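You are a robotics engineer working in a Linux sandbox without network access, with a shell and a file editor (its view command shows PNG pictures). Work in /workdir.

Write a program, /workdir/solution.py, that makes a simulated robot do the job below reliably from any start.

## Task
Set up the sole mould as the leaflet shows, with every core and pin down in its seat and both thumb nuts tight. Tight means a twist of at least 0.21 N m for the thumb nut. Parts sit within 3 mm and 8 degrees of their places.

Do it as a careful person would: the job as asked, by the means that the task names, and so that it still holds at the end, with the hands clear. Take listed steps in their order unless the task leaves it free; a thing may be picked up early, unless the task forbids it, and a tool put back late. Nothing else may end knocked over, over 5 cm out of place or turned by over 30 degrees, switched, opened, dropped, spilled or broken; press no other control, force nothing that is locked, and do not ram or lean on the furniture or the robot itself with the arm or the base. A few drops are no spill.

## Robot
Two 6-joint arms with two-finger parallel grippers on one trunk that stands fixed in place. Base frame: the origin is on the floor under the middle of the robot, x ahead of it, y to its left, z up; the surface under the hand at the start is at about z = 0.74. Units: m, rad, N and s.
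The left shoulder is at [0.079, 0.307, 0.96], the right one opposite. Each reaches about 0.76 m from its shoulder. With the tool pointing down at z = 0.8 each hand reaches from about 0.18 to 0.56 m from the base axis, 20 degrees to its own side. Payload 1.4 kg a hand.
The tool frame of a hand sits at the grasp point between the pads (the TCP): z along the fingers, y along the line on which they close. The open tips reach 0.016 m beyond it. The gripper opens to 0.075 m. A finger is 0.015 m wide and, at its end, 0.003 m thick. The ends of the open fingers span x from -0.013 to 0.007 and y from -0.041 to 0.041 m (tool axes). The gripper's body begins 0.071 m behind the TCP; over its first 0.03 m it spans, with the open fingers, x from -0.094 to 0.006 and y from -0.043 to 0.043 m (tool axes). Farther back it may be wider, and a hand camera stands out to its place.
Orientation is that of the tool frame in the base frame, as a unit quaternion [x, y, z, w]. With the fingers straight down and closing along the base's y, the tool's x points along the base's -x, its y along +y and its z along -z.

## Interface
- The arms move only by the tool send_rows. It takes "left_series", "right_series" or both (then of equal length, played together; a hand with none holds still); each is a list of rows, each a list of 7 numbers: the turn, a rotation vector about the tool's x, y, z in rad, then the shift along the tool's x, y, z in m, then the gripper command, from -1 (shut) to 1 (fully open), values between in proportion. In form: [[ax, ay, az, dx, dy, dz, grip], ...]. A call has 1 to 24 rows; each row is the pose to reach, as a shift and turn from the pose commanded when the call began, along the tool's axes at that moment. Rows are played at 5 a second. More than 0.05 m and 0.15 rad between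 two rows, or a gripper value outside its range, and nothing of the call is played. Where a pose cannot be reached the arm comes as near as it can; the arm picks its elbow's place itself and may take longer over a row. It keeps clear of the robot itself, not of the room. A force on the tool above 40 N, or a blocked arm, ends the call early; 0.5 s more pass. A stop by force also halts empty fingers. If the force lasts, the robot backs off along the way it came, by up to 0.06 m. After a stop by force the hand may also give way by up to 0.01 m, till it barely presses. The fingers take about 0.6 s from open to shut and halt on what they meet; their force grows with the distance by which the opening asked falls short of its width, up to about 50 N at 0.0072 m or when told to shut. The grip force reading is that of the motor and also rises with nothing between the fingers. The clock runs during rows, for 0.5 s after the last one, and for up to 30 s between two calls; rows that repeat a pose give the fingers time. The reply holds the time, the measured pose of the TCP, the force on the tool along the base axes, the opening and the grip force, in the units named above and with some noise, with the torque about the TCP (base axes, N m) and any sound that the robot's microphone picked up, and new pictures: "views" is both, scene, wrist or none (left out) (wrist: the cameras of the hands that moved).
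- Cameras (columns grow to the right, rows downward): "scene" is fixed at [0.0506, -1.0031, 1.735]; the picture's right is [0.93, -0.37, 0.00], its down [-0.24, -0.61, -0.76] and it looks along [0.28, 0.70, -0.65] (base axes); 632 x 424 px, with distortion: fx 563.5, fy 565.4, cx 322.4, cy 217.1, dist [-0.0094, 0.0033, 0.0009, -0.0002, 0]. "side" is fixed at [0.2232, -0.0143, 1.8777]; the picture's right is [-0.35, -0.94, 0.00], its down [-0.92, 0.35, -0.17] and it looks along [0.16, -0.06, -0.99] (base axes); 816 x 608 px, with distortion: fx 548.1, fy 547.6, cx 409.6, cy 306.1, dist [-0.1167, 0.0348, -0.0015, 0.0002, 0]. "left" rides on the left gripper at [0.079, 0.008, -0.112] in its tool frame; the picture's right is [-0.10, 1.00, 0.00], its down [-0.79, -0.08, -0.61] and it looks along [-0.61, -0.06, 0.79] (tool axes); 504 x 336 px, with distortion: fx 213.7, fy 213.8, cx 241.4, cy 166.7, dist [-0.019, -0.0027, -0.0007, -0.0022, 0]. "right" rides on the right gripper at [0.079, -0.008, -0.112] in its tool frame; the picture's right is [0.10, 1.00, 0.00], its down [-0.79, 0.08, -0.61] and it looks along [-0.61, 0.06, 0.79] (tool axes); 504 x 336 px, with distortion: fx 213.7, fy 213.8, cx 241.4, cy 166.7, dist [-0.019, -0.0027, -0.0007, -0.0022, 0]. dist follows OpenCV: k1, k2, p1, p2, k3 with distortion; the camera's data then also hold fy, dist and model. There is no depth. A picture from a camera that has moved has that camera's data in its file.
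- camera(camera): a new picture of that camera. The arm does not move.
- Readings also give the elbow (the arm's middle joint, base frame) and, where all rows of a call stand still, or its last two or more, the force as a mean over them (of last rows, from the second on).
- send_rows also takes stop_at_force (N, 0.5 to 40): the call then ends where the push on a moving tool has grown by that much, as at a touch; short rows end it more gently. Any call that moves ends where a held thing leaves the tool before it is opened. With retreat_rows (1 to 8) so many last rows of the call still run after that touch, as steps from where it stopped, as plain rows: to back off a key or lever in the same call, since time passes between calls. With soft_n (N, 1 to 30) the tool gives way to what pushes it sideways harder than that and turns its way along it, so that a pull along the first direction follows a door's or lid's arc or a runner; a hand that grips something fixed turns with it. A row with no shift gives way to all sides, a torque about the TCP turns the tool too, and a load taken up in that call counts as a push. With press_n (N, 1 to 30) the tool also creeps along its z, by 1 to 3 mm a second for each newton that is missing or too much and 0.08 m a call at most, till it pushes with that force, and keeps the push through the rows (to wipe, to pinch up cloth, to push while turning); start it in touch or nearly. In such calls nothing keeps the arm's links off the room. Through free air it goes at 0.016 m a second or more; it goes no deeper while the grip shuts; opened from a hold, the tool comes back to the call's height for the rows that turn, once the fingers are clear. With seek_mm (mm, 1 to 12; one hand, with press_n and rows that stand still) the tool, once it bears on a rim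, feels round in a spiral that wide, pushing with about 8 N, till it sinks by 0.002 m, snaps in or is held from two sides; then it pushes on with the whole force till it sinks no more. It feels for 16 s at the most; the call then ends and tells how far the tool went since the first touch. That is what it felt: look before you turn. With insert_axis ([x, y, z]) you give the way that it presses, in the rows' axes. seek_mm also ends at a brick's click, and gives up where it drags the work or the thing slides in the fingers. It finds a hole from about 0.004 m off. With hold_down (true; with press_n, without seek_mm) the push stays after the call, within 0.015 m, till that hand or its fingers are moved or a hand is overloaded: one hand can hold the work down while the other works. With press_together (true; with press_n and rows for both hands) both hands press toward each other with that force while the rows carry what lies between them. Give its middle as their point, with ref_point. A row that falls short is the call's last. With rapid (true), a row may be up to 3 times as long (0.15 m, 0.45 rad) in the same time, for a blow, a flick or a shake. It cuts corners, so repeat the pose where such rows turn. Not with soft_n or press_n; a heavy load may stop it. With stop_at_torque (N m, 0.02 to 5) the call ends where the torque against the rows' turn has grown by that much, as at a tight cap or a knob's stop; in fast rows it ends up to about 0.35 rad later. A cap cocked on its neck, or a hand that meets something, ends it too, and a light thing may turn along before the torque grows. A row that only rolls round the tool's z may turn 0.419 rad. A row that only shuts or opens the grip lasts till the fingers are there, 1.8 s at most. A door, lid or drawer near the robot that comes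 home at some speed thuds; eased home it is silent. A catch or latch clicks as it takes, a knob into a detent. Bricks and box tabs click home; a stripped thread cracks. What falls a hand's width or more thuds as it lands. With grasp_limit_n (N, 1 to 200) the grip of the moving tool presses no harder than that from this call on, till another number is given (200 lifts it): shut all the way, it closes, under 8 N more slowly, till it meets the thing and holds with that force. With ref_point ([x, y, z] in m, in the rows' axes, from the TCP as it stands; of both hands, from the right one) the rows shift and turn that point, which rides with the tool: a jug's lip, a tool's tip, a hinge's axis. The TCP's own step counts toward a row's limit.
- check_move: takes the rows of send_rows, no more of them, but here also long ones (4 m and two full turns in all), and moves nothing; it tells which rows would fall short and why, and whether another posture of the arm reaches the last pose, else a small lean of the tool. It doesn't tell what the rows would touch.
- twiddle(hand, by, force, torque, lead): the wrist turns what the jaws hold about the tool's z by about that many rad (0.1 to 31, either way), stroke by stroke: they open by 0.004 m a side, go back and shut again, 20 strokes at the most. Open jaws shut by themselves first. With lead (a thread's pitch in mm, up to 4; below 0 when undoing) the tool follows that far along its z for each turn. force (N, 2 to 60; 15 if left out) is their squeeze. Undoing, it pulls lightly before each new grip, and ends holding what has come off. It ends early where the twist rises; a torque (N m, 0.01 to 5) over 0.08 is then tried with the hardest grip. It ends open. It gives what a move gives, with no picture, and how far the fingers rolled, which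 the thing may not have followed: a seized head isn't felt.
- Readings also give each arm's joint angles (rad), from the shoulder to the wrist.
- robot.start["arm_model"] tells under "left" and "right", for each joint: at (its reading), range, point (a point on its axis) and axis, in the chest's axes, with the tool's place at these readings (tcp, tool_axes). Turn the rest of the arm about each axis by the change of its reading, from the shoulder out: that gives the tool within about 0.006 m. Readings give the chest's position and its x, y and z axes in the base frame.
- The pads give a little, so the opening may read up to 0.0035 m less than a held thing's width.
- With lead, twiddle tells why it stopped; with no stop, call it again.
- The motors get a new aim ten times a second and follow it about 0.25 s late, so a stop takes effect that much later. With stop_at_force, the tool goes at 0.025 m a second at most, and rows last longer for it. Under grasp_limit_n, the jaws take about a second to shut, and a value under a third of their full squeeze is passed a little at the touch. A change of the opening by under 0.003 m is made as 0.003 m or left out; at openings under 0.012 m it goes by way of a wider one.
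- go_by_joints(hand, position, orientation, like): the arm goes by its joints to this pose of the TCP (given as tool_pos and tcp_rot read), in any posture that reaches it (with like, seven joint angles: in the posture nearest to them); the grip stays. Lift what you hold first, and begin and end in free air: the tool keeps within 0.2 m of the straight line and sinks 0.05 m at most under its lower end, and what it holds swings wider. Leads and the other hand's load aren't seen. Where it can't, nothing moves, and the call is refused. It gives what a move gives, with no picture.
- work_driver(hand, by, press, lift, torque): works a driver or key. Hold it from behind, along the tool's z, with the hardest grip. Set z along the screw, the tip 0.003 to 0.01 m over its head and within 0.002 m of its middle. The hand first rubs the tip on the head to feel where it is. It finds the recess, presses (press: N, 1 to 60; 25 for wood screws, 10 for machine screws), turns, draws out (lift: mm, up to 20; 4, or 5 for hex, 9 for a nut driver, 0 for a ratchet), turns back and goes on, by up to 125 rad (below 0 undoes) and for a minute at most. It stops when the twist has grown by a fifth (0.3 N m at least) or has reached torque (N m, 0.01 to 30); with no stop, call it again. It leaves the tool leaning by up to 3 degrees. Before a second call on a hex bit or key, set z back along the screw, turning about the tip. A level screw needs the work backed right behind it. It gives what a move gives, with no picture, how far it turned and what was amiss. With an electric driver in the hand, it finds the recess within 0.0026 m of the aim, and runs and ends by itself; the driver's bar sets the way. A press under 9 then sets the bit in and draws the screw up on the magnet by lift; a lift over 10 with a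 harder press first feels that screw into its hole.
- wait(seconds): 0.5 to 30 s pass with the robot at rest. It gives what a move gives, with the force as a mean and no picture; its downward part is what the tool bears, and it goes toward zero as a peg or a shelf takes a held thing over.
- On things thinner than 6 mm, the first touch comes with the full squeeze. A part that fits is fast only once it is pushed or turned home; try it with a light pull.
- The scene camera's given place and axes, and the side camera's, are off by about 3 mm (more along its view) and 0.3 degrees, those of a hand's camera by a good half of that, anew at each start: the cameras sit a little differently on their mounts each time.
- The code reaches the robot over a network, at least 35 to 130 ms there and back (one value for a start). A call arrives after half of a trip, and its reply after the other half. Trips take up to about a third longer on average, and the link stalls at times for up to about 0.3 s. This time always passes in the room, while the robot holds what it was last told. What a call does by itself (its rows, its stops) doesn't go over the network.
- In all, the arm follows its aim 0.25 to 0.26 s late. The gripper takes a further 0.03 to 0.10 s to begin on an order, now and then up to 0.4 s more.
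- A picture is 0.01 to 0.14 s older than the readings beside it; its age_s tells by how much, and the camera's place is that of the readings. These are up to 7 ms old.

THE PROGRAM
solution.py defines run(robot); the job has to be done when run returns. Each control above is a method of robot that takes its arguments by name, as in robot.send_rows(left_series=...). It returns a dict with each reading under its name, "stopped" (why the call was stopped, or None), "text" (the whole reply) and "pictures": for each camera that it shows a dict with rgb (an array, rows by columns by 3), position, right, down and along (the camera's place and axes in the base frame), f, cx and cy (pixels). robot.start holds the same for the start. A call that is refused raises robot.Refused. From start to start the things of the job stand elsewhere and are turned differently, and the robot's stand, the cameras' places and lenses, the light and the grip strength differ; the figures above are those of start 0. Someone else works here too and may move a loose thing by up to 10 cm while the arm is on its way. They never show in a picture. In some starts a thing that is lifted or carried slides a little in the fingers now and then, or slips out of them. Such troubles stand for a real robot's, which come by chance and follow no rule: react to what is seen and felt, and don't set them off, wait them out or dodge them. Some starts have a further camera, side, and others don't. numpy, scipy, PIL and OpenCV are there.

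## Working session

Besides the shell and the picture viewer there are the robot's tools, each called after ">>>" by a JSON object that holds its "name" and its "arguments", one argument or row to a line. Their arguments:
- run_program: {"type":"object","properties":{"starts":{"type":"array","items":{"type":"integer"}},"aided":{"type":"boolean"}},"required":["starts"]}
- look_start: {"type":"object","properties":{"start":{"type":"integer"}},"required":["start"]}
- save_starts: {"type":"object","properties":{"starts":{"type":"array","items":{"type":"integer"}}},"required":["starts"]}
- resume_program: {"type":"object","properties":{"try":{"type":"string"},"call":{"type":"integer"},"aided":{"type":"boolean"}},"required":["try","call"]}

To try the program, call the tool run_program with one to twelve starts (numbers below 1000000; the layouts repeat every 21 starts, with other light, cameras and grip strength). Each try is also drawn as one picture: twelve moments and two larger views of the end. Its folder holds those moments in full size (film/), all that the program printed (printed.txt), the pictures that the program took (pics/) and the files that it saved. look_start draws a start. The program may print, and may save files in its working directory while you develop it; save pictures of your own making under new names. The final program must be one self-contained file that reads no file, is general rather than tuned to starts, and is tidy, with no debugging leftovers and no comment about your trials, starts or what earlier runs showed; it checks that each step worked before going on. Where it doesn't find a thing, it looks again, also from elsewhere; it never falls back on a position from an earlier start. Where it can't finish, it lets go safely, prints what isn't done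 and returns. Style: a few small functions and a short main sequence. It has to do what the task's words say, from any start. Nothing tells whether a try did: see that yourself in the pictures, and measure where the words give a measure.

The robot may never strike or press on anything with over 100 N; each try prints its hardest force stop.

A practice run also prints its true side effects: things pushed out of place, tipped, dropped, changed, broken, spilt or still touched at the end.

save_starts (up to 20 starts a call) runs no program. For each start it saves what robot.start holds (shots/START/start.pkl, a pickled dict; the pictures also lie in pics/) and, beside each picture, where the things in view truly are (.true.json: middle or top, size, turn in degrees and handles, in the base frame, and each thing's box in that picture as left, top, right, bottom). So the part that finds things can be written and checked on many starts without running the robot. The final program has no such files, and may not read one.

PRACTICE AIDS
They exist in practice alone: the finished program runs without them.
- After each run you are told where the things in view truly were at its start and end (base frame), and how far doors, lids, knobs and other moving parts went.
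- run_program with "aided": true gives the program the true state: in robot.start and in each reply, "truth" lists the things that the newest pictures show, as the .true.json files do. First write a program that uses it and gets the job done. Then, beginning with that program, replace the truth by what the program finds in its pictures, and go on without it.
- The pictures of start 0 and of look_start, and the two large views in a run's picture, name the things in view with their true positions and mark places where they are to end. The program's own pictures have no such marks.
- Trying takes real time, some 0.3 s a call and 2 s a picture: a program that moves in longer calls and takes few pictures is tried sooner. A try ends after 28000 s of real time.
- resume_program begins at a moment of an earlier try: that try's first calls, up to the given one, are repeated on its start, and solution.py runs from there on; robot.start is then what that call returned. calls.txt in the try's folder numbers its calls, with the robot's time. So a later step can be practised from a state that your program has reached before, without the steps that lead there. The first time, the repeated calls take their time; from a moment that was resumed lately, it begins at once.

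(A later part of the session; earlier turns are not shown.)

```bash
cd /workdir; cat build.sh; wc -l src/*.py; cat src/kin.py src/log.py src/shapes.py
```

```text
#!/bin/bash
cd /workdir
cat src/kin.py src/log.py src/shapes.py src/vision.py src/world.py src/arm.py src/plan.py src/job.py $1 > solution.py
python3 -c "import ast;ast.parse(open('solution.py').read())" && wc -l solution.py
  177 src/arm.py
  497 src/job.py
  151 src/kin.py
   39 src/log.py
  137 src/plan.py
  162 src/shapes.py
  237 src/vision.py
  207 src/world.py
 1607 total
"""Sets up the sole mould: cores, stamps, pins, bush, rings and thumb nuts, in the leaflet's order.

Parts are found by matching their outlines in the pictures. The same matches teach a Kalman filter how far each
hand lies from where it is read. The soft joints are driven with their friction and their load allowed for.
"""
from contextlib import suppress
from dataclasses import dataclass, replace
from functools import lru_cache
from itertools import product

import cv2
import numpy as np
from scipy import fft
from scipy.spatial.transform import Rotation

UP = np.array([0.0, 0.0, 1.0])
DEG = np.pi / 180
TABLE = 0.74


class Trouble(Exception):
    """A step did not work."""


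class Slip(Trouble):
    """The fingers have lost their hold."""


# ---------------------------------------------------------------- poses and kinematics

def rot(v):
    return cv2.Rodrigues(np.asarray(v, float))[0]


def rotvec(R):
    return Rotation.from_matrix(R).as_rotvec()


def pose(p=(0, 0, 0), R=np.eye(3)):
    T = np.eye(4)
    T[:3, :3], T[:3, 3] = R, p
    return T


def flat(x=0.0, y=0.0, z=0.0, yaw=0.0):
    return pose([x, y, z], rot(UP * yaw))


def yaw_of(T):
    return np.arctan2(T[1, 0], T[0, 0])


def stance_of(T):
    """0 for upright, 1 for lying on its side, 2 for standing on its head."""
    return int(T[2, 2] < 0.7) + int(T[2, 2] < -0.7)


def inv(T):
    return pose(-T[:3, :3].T @ T[:3, 3], T[:3, :3].T)


def apply(T, points):
    return np.asarray(points, float) @ T[:3, :3].T + T[:3, 3]


def twist(x, centre):
    """The motion of a shift x[:3] and a turn x[3:] about a centre."""
    R = rot(x[3:])
    return pose(centre + x[:3] - R @ centre, R)


def difference(A, B):
    """The shift and turn, in the base frame, from pose B to pose A."""
    return np.r_[A[:3, 3] - B[:3, 3], rotvec(A[:3, :3] @ B[:3, :3].T)]


def lever(offset):
    """Refers a small shift and turn to a point that lies this far off."""
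    M = np.eye(6)
    M[:3, 3:] = np.cross(np.eye(3), offset).T
    return M


def tool_turn(heading, lean):
    """Tool axes with level jaws: the fingers lean from straight down toward the heading."""
    return rot([0, 0, heading]) @ rot([0, np.pi - lean, 0])


SIDE = {"left": 1, "right": -1}
UPPER, FORE, FORE_BEND = 0.264, np.hypot(0.245, 0.06), np.arctan2(0.06, 0.245)
LINKS = np.array([[0.06, 0.3, 0.96], [0.02, 0, 0], [0, 0, UPPER], [0.245, 0, 0.06], [0.074, 0, 0], [0, 0, 0]])
AXES = np.eye(3)[[2, 1, 1, 1, 2, 0]]
FLANGE = pose([0.1663, 0, -0.044], rot([0, np.pi / 2, 0]))
Q_MIN = np.array([-2.0, -1.5, -0.98, -1.535, -1.535, -2.059])  # a straighter elbow shakes
Q_MAX = np.array([2.0, 2.05, 1.48, 1.535, 1.535, 2.059])


def joints_from_reading(hand, angles):
    a, s = angles, SIDE[hand]
    return np.array([-s * a[0], a[1], a[3] - np.pi / 2, a[4], s * (a[5] - np.pi / 2), -s * a[6]])


def joint_frames(hand, q):
    T, frames = np.eye(4), []
    for link, axis, angle in zip(LINKS * [1, SIDE[hand], 1], AXES, q):
        T = T @ pose(link, rot(axis * angle))
        frames.append(T)
    return np.array(frames)


def forward(hand, q):
    return joint_frames(hand, q)[-1] @ FLANGE


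def inverse(hand, T):
    """Joint angles for a tool pose; the elbow comes out straight where the pose is too far off."""
    W = T @ inv(FLANGE)
    p = W[:3, 3] - LINKS[0] * [1, SIDE[hand], 1]
    yaw = np.arctan2(p[1], p[0])
    R = rot([0, 0, -yaw]) @ W[:3, :3]
    pitch = np.arctan2(-R[2, 0], R[0, 0])
    r = np.hypot(p[0], p[1]) - LINKS[1, 0] - LINKS[4, 0] * np.cos(pitch)
    z = p[2] + LINKS[4, 0] * np.sin(pitch)
    bend = np.arccos(np.clip((r * r + z * z - UPPER ** 2 - FORE ** 2) / (2 * UPPER * FORE), -1, 1))
    shoulder = np.arctan2(r, z) - np.arctan2(FORE * np.sin(bend), UPPER + FORE * np.cos(bend))
    elbow = bend - np.pi / 2 + FORE_BEND
    swing = np.arcsin(np.clip(R[1, 0], -1, 1))
    return np.array([yaw, shoulder, elbow, pitch - shoulder - elbow, swing, np.arctan2(-R[1, 2], R[1, 1])])


def leeway(q):
    """How far the joints are from the nearest end of their range."""
    return min(np.min(q - Q_MIN), np.min(Q_MAX - q))


def jacobian(hand, q, point):
    """Columns: how each joint shifts a point that rides with the tool, and turns the tool."""
    frames = joint_frames(hand, q)
    axes = np.einsum("kij,kj->ki", frames[:, :3, :3], AXES)
    return np.vstack([np.cross(axes, point - frames[:, :3, 3]).T, axes.T])


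def read_joints(hand, reply):
    """The joint angles, refined by the finer readings of the tool and the elbow."""
    q = joints_from_reading(hand, reply[hand + "_joint angles"])
    T, elbow = forward(hand, q), joint_frames(hand, q)[2, :3, 3]
    read = pose(reply[hand + "_tool_pos"], Rotation.from_quat(reply[hand + "_tcp_rot"]).as_matrix())
    A = np.vstack([np.eye(6), jacobian(hand, q, T[:3, 3]), jacobian(hand, q, elbow)[:3] * [1, 1, 0, 0, 0, 0]])
    b = np.r_[np.zeros(6), difference(read, T), reply[hand + "_elbow"] - elbow]
    weight = np.repeat([1, 1, 5, 1, 5], 3)
    return q + np.linalg.lstsq(A * weight[:, None], b * weight, rcond=None)[0]


import pickle
import time as _time
_LOG = []


class Logged:
    def __init__(self, robot):
        self._r = robot
        self.start = robot.start
        self.Refused = robot.Refused
        self._f = open("log.pkl", "wb")
        self.count = 0
        self.note("start", {}, robot.start)

    def note(self, name, args, reply=None):
        pickle.dump((name, args, reply, self.count), self._f)
        self._f.flush()

    def __getattr__(self, name):
        fn = getattr(self._r, name)

        def call(**args):
            reply = fn(**args)
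            self.count += 1
            self.note(name, args, reply)
            return reply
        return call


def logged(robot):
    _LOG.append(Logged(robot))
    return _LOG[-1]


def note(name, **args):
    if _LOG:
        _LOG[-1].note(name, args)


# ---------------------------------------------------------------- the parts

def curve(mm):
    """A smooth closed outline along control points in millimetres."""
    p = np.reshape(mm, (-1, 2)) / 1000
    t = np.arange(4)[:, None, None] / 4
    weights = [(1 - t) ** 3, 3 * t ** 3 - 6 * t ** 2 + 4, -3 * t ** 3 + 3 * t ** 2 + 3 * t + 1, t ** 3]
    return sum(w / 6 * np.roll(p, 1 - k, 0) for k, w in enumerate(weights)).swapaxes(0, 1).reshape(-1, 2)


def circle(radius, x=0.0, y=0.0):
    """A round outline, from millimetres."""
    a = np.linspace(0, 2 * np.pi, 16 if radius < 8 else 32, endpoint=False)
    return (np.c_[np.cos(a), np.sin(a)] * radius + [x, y]) / 1000


def box(width, length, corner, x=0.0, y=0.0):
    """A box outline with round corners, from millimetres."""
    a = np.linspace(0, np.pi / 2, 5) + np.arange(4)[:, None] * np.pi / 2
    signs = np.array([[[1, 1]], [[-1, 1]], [[-1, -1]], [[1, -1]]])
    arcs = np.dstack([np.cos(a), np.sin(a)]) * corner + signs * [width / 2 - corner, length / 2 - corner]
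    sides = [np.linspace(p, q, int(np.hypot(*(q - p)) / 4) + 3)[1:-1] for p, q in zip(arcs[:, -1], np.roll(arcs[:, 0], -1, 0))]
    return (np.vstack([np.vstack(pair) for pair in zip(arcs, sides)]) + [x, y]) / 1000


def mirrored(outline):
    return (outline * [-1, 1])[::-1]


def lifted(outline, z):
    return np.c_[outline, np.full(len(outline), z)]


@dataclass
class Layer:
    """A slab of a part. Its ink is a mix of colours that is higher inside the outlines than outside.
    Without walls only the rim of its top face is looked for."""
    outlines: list
    bottom: float
    top: float
    ink: tuple
    walls: bool = True

    def __post_init__(self):
        rows = []
        for line in self.outlines:
            along = lifted(np.roll(line, -1, 0) - np.roll(line, 1, 0), 0) / 2
            out = np.cross(along, UP) / np.linalg.norm(along, axis=1)[:, None]
            up, rise = UP + 0 * out, (self.top - self.bottom) / 7
            lines = [(self.top, along, out, up, -up)]
            if self.walls:
                faces = out + np.roll(out, 1, 0), out + np.roll(out, -1, 0)
                lines = [(self.top, along, out + up, up, out), (self.bottom, along, out - up, -up, out)]
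                lines += [(self.bottom + rise * (k + 0.5), up * rise, out, *faces) for k in range(7)]
            rows += [np.hstack([lifted(line, z), step, away, self.ink + 0 * out, a, b]) for z, step, away, a, b in lines]
        self.samples = np.vstack(rows)

    def contour(self, eye):
        """Edges as seen from a point: rows of place, step along the edge, outward direction and ink."""
        s = self.samples
        ray = eye - s[:, :3]
        return s[((ray * s[:, 12:15]).sum(1) > 0) != ((ray * s[:, 15:]).sum(1) > 0), :12]

    def mirrored(self):
        return replace(self, outlines=[mirrored(line) for line in self.outlines])

    def shifted(self, by):
        return replace(self, outlines=[line + by[:2] for line in self.outlines], bottom=self.bottom + by[2], top=self.top + by[2])


@dataclass(eq=False)
class Kind:
    """A sort of part, in its own frame: the origin is under its middle and y points to the toe."""
    layers: list
    grips: tuple = ()       # x, y, heading of the hand, width between the jaws
    tips: float = 0.0       # height of the fingertips on it
    depth: float = 0.0      # how far it goes down after it has met its seat
    mass: float = 0.0
    round: bool = False
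    lead: tuple = (0, 0, 0)  # the point that meets the seat first
    twin: bool = False      # its mirror image looks much like it
    match: float = 0.58     # the share of its outline that has to show where it is expected

    @property
    def rim(self):
        return lifted(self.layers[0].outlines[0], self.layers[0].top)

    @property
    def stances(self):
        """Its poses upright, on its side and on its head."""
        top = self.layers[0].top
        return np.eye(4), pose([0, top / 2, -self.rim[:, 1].min()], rot([np.pi / 2, 0, 0])), pose(UP * top, rot([np.pi, 0, 0]))

    def mirrored(self):
        grips = tuple((-x, y, np.pi - heading, width) for x, y, heading, width in self.grips)
        return replace(self, layers=[layer.mirrored() for layer in self.layers], grips=grips)


def across(x, y, heading, width):
    """The two grips at a place, from millimetres and degrees."""
    return tuple((x / 1000, y / 1000, (heading + half) * DEG, width / 1000) for half in (0, 180))


def all_round(width):
    return sum((across(0, 0, heading, width) for heading in range(0, 180, 15)), ())


def both_sides(*outlines):
    return [*outlines, *map(mirrored, outlines)]


UNSEEN, DARK, WARM, STEEL, BRASS = (0, 0, 0), (-0.33, -0.33, -0.33), (0.7, 0, -0.7), (0, -0.2, 1.0), (-0.3, 1.2, -1.15)
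GREY, SILVER, BLACK, SOOT = (0.9, -1.2, 0.3), (1.0, -0.3, 0), (0.2, -1.0, 0.3), (-0.9, -0.1, 0.3)
SOLE_X, STUD_Y, PLATE_TOP, RING_TOP, STUD_TOP = 68.9, -102.2, 0.032, 0.012, 0.0245
SOLE = curve([-0.2, -82.4, 9.6, -80.9, 18.5, -76.4, 25.4, -69.3, 29.9, -60.6, 31.1, -50.9, 30.9, -41.2, 30.7, -31.7,
              29.9, -22.2, 31.1, -12.7, 31.8, -3.2, 32, 6.3, 32.6, 15.8, 36.5, 24.6, 38.8, 33.9, 38.5, 43.6, 39, 53.1,
              38, 62.7, 33.8, 71.5, 27.5, 78.8, 19.6, 84.4, 10.8, 88.5, 1.5, 91, -8.1, 91.9, -17.9, 91.9, -27.2, 88.4,
              -33.7, 80.9, -37.3, 71.6, -38.5, 62, -38.8, 52.4, -38.4, 42.8, -38.7, 33.3, -36.1, 24, -32.4, 15.1,
              -31.9, 5.6, -31.9, -4, -30.4, -13.5, -25.9, -22.5, -29.2, -31.9, -31.2, -41.3, -31, -50.9, -30, -60.5,
              -25.4, -69.3, -18.5, -76.3, -10, -80.7])
RING_RIM = curve([0, -119.9, 11, -116.3, 17.5, -106.9, 16.8, -95.5, 23.6, -87.1, 32.5, -80.7, 38.5, -71.7, 42.8, -61.7,
                  43.7, -50.8, 43.8, -40.2, 43.1, -29.6, 43, -19, 44.3, -8.5, 44.8, 2.1, 44.9, 12.7, 49.2, 22.5,
                  51.4, 33.1, 51.2, 44, 51.7, 54.7, 50.6, 65.5, 46.3, 75.5, 41.3, 84.9, 45.3, 95.4, 47.1, 107.3,
                  37.9, 116, 25.8, 116.1, 18.4, 106.8, 8.5, 103, -2.2, 105, -12.9, 105, -23.8, 104.3, -33.6, 99.7,
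                  -41.5, 92.6, -46.8, 83.4, -50, 73.4, -51.3, 62.9, -51.5, 52.3, -51.1, 41.8, -51.3, 31.2, -48.3, 21.1,
                  -44.8, 11.1, -44.5, 0.2, -44.7, -10.5, -40, -20.5, -42.1, -31.3, -44.1, -41.8, -43.6, -52.4,
                  -42.5, -62.9, -38.2, -72.3, -32.4, -80.8, -23.6, -87.1, -16.8, -95.4, -17.4, -107.1, -11, -116.3])
HEEL_RIM = curve([0, -19.8, 8, -18.1, 14.9, -13.6, 19.2, -6.5, 20.2, 1.5, 20, 7.9, 20.1, 14.8, 19.5, 18, 15.8, 18.3,
                  7.9, 18.2, 0, 18.3, -7.9, 18.2, -15.8, 18.3, -19.5, 18, -20.1, 14.8, -20, 7.9, -20.2, 1.5,
                  -19.2, -6.5, -14.9, -13.6, -8, -18.1])
TOE_RIM = curve([0, -26.8, 10.8, -26.7, 19.7, -26.8, 24.4, -26.4, 26.6, -20.9, 27, -11.8, 27.2, -2, 26.8, 6.9,
                 21.6, 15.2, 13.5, 20.8, 4, 25.5, -5.9, 26.9, -15, 27.4, -21.7, 23.7, -26.1, 15, -26.7, 4.9,
                 -26.6, -4.9, -26.6, -13.8, -26.1, -20.6, -24.4, -26.5, -18.7, -26.8, -9.8, -26.7])

PLATE = Kind([
    Layer([box(280.4, 256.5, 9)], 0, PLATE_TOP, GREY, False),
    Layer(both_sides(SOLE + [SOLE_X / 1000, 0], box(20.8, 5, 0.3, 18.4, -24.1)), 0.0324, 0.0324, DARK, False),
    Layer(both_sides(circle(3.72, SOLE_X - 20, 7.8), circle(3.72, SOLE_X + 20, 7.8), circle(6.85, SOLE_X, -18.2))
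          + [circle(7.11, 0, -24.1)], PLATE_TOP, PLATE_TOP, DARK, False),
    Layer(both_sides(circle(4, SOLE_X, STUD_Y), circle(4.5, SOLE_X + 32.2, 101.7)), PLATE_TOP, PLATE_TOP + STUD_TOP, UNSEEN)],
    match=0.45)
RACK = Kind([
    Layer([box(74.3, 170.4, 4)], 0, 0.02, WARM, False),
    Layer(both_sides(circle(6.9, 20, -62), circle(3.8, 20, -18), circle(3.8, 20, 22)) + [circle(7.1, 0, 64)], 0.02, 0.02, DARK, False)],
    match=0.45)
HEEL = Kind([Layer([HEEL_RIM], 0.002, 0.021, WARM)], across(0, 6, 90, 41) + across(0, 0, 0, 38), 0.01, 0.006, 0.22)
TOE = Kind([Layer([TOE_RIM], 0.002, 0.019, WARM)], across(0, -3, 90, 55) + across(-8, 0, 0, 54) + across(-1.5, -4.5, 128, 60.5),
           0.009, 0.006, 0.41, twin=True)
STAMP = Kind([Layer([circle(8.2)], 0.0145, 0.029, BRASS), Layer([circle(6.5)], 0.002, 0.0145, BRASS)],
             all_round(17), 0.017, 0.014, 0.045, True)
PIN = Kind([Layer([circle(5.65)], 0.0145, 0.03, SOOT), Layer([circle(3.5)], 0.0015, 0.0145, DARK)],
           all_round(12), 0.017, 0.014, 0.02, True)
BUSH = Kind([Layer([circle(13)], 0.028, 0.028, STEEL, False), Layer([circle(3.5)], 0.028, 0.028, DARK, False),
             Layer([circle(13)], 0.014, 0.028, UNSEEN), Layer([circle(6.8)], 0.002, 0.014, UNSEEN)],
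            all_round(26), 0.017, 0.014, 0.08, True)
RING = Kind([Layer([RING_RIM, SOLE[::-1], circle(4.6, 0, STUD_Y)[::-1], circle(5.2, 32.2, 101.7)[::-1]],
                   0, RING_TOP, SILVER, False)],
            across(37.3, -14, 86, 13), 0.0025, STUD_TOP, 0.27, False, (0, STUD_Y / 1000, 0))
NUT = Kind([Layer([circle(14.4)], 0.004, 0.015, BLACK), Layer([circle(8.5)], 0, 0.004, BLACK),
            Layer([circle(4)], 0.015, 0.015, DARK, False)], all_round(29.5), 0.004, 0.005, 0.045, True)
```

```bash
cd /workdir; cat src/vision.py
```

```text
# ---------------------------------------------------------------- pictures

CELL = 0.0025
GRID = np.stack(np.meshgrid(0.12 + np.arange(336) * CELL, -0.72 + np.arange(576) * CELL, indexing="ij"), -1)


class View:
    """A picture with its lens, the pose of its camera and the pixels that the hand blocks."""

    def __init__(self, picture):
        self.rgb = cv2.GaussianBlur(np.float32(picture["rgb"]), (0, 0), 0.6)
        self.f = np.array([picture["f"], picture.get("fy", picture["f"])])
        self.c = np.array([picture["cx"], picture["cy"]])
        self.dist = np.array(picture.get("dist", np.zeros(5)), float)
        axes = np.array([picture["right"], picture["down"], picture["along"]]).T
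        self.T = pose(picture["position"], Rotation.from_matrix(axes).as_matrix())
        self.blocked = np.zeros(self.rgb.shape[:2], np.uint8)

    def project(self, points):
        local = apply(inv(self.T), points)
        xy = local[..., :2] / np.maximum(local[..., 2:], np.linalg.norm(local[..., :2], axis=-1, keepdims=True) / 2 + 1e-6)
        x, y = xy[..., 0], xy[..., 1]
        r2 = x * x + y * y
        k1, k2, p1, p2, k3 = self.dist
        radial = 1 + r2 * (k1 + r2 * (k2 + r2 * k3))
        u = x * radial + 2 * p1 * x * y + p2 * (r2 + 2 * x * x)
        v = y * radial + p1 * (r2 + 2 * y * y) + 2 * p2 * x * y
        return np.stack([u, v], -1) * self.f + self.c

    def cover(self, layers, T):
        """The pixels that a part covers."""
        mask = np.zeros_like(self.blocked)
        for layer in layers:
            for z in np.linspace(layer.bottom, layer.top, 9 * (layer.top > layer.bottom)):
                polygons = [np.int32(self.project(apply(T, lifted(line, z))) * 8) for line in layer.outlines]
                cv2.fillPoly(mask, polygons, 1, shift=3)
        return mask

    def edges(self, layers, T, floor=0.0):
        """The edges of a part that this view would show, in the base frame."""
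        found = []
        for layer in layers:
            if layer.ink != UNSEEN:
                edges = moved(layer.contour(apply(inv(T), self.T[:3, 3])), T)
                edges = edges[edges[:, 2] > floor]
                others = [other for other in layers if other is not layer and other.walls and (layer.walls or other.top > layer.top)]
                found.append(self.outside(edges, self.cover(others, T)) if others else edges)
        return np.vstack(found)

    def outside(self, edges, cover):
        """The edges that aren't hidden; the cover tells for each pixel up to which height they are."""
        return edges[lookup(cover, self.project(edges[:, :3]), 0) < edges[:, 2]]


def moved(edges, T):
    return np.hstack([apply(T, edges[:, :3]), edges[:, 3:6] @ T[:3, :3].T, edges[:, 6:9] @ T[:3, :3].T, edges[:, 9:]])


def lookup(image, pixels, outside=1):
    u, v = np.rint(pixels[..., 0]).astype(int), np.rint(pixels[..., 1]).astype(int)
    inside = (u >= 3) & (v >= 3) & (u < image.shape[1] - 3) & (v < image.shape[0] - 3)
    return np.where(inside, image[v * inside, u * inside], outside)


def grown(mask, pixels):
    return cv2.dilate(mask, cv2.getStructuringElement(cv2.MORPH_ELLIPSE, (2 * pixels + 1,) * 2))


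def edge_pixels(view, edges):
    """Pixel, outward normal and length in pixels of each edge."""
    at = view.project(edges[:, :3])
    step = (view.project(edges[:, :3] + edges[:, 3:6] * 0.1) - at) * 10
    length = np.linalg.norm(step, axis=1) + 1e-9
    normal = step[:, ::-1] * [1, -1] / length[:, None]
    out = view.project(edges[:, :3] + edges[:, 6:9] * 1e-4) - at
    return at, normal * np.sign((normal * out).sum(1))[:, None], np.minimum(length, 4)


def find_edges(view, at, normal, ink, reach):
    """Offset along each normal to where the ink falls off most, and how clear that edge is."""
    offsets = np.arange(-reach - 1.5, reach + 1.6, 0.5)
    line = np.float32(at[:, None] + normal[:, None] * offsets[:, None])
    colours = cv2.remap(view.rgb, line, None, cv2.INTER_CUBIC, borderMode=cv2.BORDER_REPLICATE)
    level = (colours * ink[:, None]).sum(2)
    fall = level[:, :-4] - level[:, 4:]
    clear = fall / (colours.mean(2)[:, 2:-2] + 25)
    peak = (fall[:, 1:-1] >= fall[:, :-2]) & (fall[:, 1:-1] > fall[:, 2:]) & (lookup(view.blocked, line[:, 3:-3]) == 0)
    offsets, clear = offsets[3:-3], np.where(peak, clear[:, 1:-1], 0)
    best = np.argmax(clear / (1 + (offsets / reach) ** 2), 1)
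    rows = np.arange(len(at))
    a, b, c = (fall[rows, best + k] for k in range(3))
    shift = np.clip(0.25 * (a - c) / np.minimum(a - 2 * b + c, -1e-6), -0.25, 0.25)
    return offsets[best] + shift, np.clip((clear[rows, best] - 0.03) / 0.09, 0, 1)


@dataclass
class Fit:
    """How edges have to move to lie on a picture."""
    motion: np.ndarray      # shift and turn about the centre of the fit
    info: np.ndarray        # how firmly the picture tells that motion
    share: float = 0.0      # the part of the edges in view that matches
    length: float = 0.0     # pixels of edge in view


def fit_edges(view, edges, centre, spread, reaches=(6, 4, 3, 2, 2), guess=None):
    """Moves the edges onto the picture. The columns of spread are the motions to be expected."""
    x = np.r_[np.zeros(spread.shape[1]) if guess is None else guess, 0]
    fit = Fit(np.zeros(6), np.zeros((6, 6)))
    for reach in reaches:
        now = moved(edges, twist(spread @ x[:-1], centre))
        now = now[lookup(view.blocked, view.project(now[:, :3])) == 0]
        if len(now) < 5:
            return Fit(np.zeros(6), np.zeros((6, 6)))
        at, normal, size = edge_pixels(view, now)
        offset, clear = find_edges(view, at, normal, now[:, 9:], reach)
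        slope = ((view.project(now[:, :3] + np.eye(3)[:, None] * 1e-5) - at) * normal).sum(2).T * 1e5
        blur = np.full(len(at), 0.25)  # the last unknown: all edges seem to lie a little farther out or in
        J = np.c_[slope, np.cross(now[:, :3] - centre, slope), blur]
        A, dx = np.c_[J[:, :6] @ spread, blur], 0 * x
        for width in (reach, reach / 2, reach / 4):
            weight = size * clear / (1 + ((offset - A @ dx) / width) ** 2) ** 2
            dx = np.linalg.solve(A.T * weight @ A + np.eye(len(x)), A.T @ (weight * offset) - x)
        x[:-1] += dx[:-1]
        match = (clear > 0.2) / (1 + (offset - A @ dx) ** 4 / 0.4)
        H = J.T * weight @ J
        info = H[:6, :6] - np.outer(H[6, :6], H[6, :6]) / (H[6, 6] + 1)
        fit = Fit(spread @ x[:-1], info, size @ match / size.sum(), size.sum())
    return fit


def search_edges(view, edges, centre, spread, tries=4000):
    """Like fit_edges, from farther off: many motions are scored and the best ones refined."""
    at, normal, _ = edge_pixels(view, edges)
    near = np.flatnonzero(np.all(np.abs(at - view.c) < view.c + 20, 1))
    if len(near) < 5:
        return Fit(np.zeros(6), np.zeros((6, 6)))
    near = near[::len(near) // 150 + 1]
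    guesses = np.random.default_rng(0).uniform(-2, 2, (tries, spread.shape[1]))
    motions = guesses @ spread.T
    points = np.einsum("kij,nj->kni", Rotation.from_rotvec(motions[:, 3:]).as_matrix(), edges[near, :3] - centre)
    at = view.project(points + centre + motions[:, None, :3])
    soft = cv2.GaussianBlur(view.rgb, (0, 0), 1.5)
    inner, outer = (cv2.remap(soft, np.float32(at + k * normal[near]), None, cv2.INTER_LINEAR) for k in (-2, 2))
    fall = ((inner - outer) * edges[near, 9:]).sum(2) / ((inner + outer).mean(2) / 2 + 25)
    score = (np.clip(fall, -0.05, 0.15) * (lookup(view.blocked, at) == 0)).sum(1)
    fits = [fit_edges(view, edges, centre, spread, guess=guesses[k]) for k in np.argsort(-score)[:8]]
    return max(fits, key=lambda fit: fit.share ** 2 * fit.length)


def ink_slopes(view, ink, z):
    """The picture laid flat at a height: for each cell the way that an ink falls off, as a complex number."""
    at = view.project(np.dstack([GRID, np.full(GRID.shape[:2], z)]))
    soft = cv2.GaussianBlur(cv2.remap(view.rgb, np.float32(at), None, cv2.INTER_LINEAR), (0, 0), 1.0)
    dx, dy = np.gradient(soft @ np.float32(ink))
    slope = -(dx + 1j * dy) / (soft.mean(2) + 25) * (grown(np.uint8(lookup(view.blocked, at)), 2) == 0)
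    return np.complex64(slope / (np.abs(slope) + 0.04))


def likely_poses(view, layers, rest, allowed, count=5):
    """The poses, over the whole table, at which the outline of a part in this resting pose shows best."""
    edges = np.vstack([moved(layer.contour(apply(inv(rest), [0.01, 0.02, 9])), rest) for layer in layers])
    inks = {tuple(ink) for ink in edges[:, 9:]} - {UNSEEN}
    spectra = {ink: fft.fft2(ink_slopes(view, ink, np.median(edges[:, 2]))) for ink in inks}
    place, out = edges[:, 0] + 1j * edges[:, 1], (edges[:, 6] + 1j * edges[:, 7]) * np.linalg.norm(edges[:, 3:6], axis=1)
    yaws = np.linspace(0, 2 * np.pi, 4 * int(np.abs(place).max() / CELL / 2 + 3), endpoint=False)
    scores = []
    for turn in np.exp(1j * yaws):
        cells = np.rint(place * turn / CELL)
        total = 0
        for ink, spectrum in spectra.items():
            pattern, own = np.zeros_like(spectrum), np.all(edges[:, 9:] == ink, 1)
            np.add.at(pattern, (cells[own].real.astype(int), cells[own].imag.astype(int)), out[own] * turn)
            total = total + spectrum * fft.fft2(pattern).conj()
        scores.append(fft.ifft2(total).real * allowed)
    scores, poses = np.array(scores), []
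    for _ in range(count):
        k, i, j = np.unravel_index(np.argmax(scores), scores.shape)
        poses.append(flat(*GRID[i, j], 0, yaws[k]) @ rest)
        alike = np.cos(yaws - yaws[k]) > (0.8 if np.ptp(np.abs(place[:16])) > 1e-4 else -2)
        scores[alike, max(i - 5, 0):i + 6, max(j - 5, 0):j + 6] = 0
    return poses


def refine(view, layers, T, spread):
    """The pose near T at which a part matches the picture best, and the last fit."""
    for reaches in ((6, 4, 3), (3, 2, 2)):
        fit = fit_edges(view, view.edges(layers, T), T[:3, 3], spread, reaches)
        T = twist(fit.motion, T[:3, 3]) @ T
    return T, fit


def settle(view, kind, T, floor, shifts=()):
    """The pose near T at which a part shows best, and how well. It may be higher or lower by about one of the shifts."""
    spread, found = np.diag([0.0006, 0.0006, 0.0015, 0.012, 0.012, 0.01]), []
    for shift in (0, *shifts):
        start = pose(UP * shift) @ T
        fit = fit_edges(view, view.edges(kind.layers, start, floor), start[:3, 3], spread, (3, 2, 2))
        found.append((twist(fit.motion, start[:3, 3]) @ start, fit.share - 0.2 * (shift != 0)))
    return max(found, key=lambda match: match[1])


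FINGER = np.array([[-45.5, 0, -45], [-17.7, 0, 0.4], [-4.45, 0, 15.1], [5.9, 0, 15.25], [6.95, 2.3, 14.75],
                   [7.1, 7.1, -12.55], [7.35, 21.95, -49], [7, 27, -64], [-60, 27, -75], [-70, 0, -75]]) / 1000


def finger_edges(opening):
    """The edges of the fingers that their own camera shows, in the tool frame."""
    rows = []
    for side in (1, -1):
        corners = (FINGER + [0, opening / 2, 0]) * [1, side, 1]
        outward = [[0, -side, 0]] * 3 + [UP] + [[0, side, 0]] * 2
        for a, b, out, count in zip(corners, corners[1:], outward, (12, 6, 3, 2, 10, 16)):
            rows += [np.r_[a + (b - a) * (k + 0.5) / count, (b - a) / count, out, DARK] for k in range(count)]
    return np.array(rows)


def hand_mask(view, tool, opening):
    """The pixels that a hand covers in its own camera."""
    mask = np.zeros_like(view.blocked)
    finger = FINGER + [0, opening / 2, 0]
    body = np.array([[0.007, opening / 2 + 0.027, -0.06], [0, 0.05, -0.073], [-0.06, 0.06, -0.075], [0, 0.05, -0.11]])
    pieces = finger[1:6], finger[[0, 1, 5, 6, 7, 8, 9]], np.vstack([body, body * [1, -1, 1]])
    for points, side in product(pieces, (1, -1)):
        pixels = view.project(apply(tool, points * [1, side, 1]))
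        cv2.fillConvexPoly(mask, cv2.convexHull(np.int32(np.rint(pixels))), 1)
    return grown(mask, 2)


def true_mount(view, given, opening):
    """Where a camera truly sits on its hand, from the fingers in its picture."""
    view.T = given
    view.blocked[int(0.69 * len(view.blocked)):] = 1
    spread = np.diag(np.repeat([0.002, 0.003], 3))
    fit = fit_edges(view, finger_edges(opening), given[:3, 3], spread, (14, 10, 6, 3, 2, 2))
    return inv(twist(fit.motion, given[:3, 3])) @ given if fit.share > 0.4 else given
```

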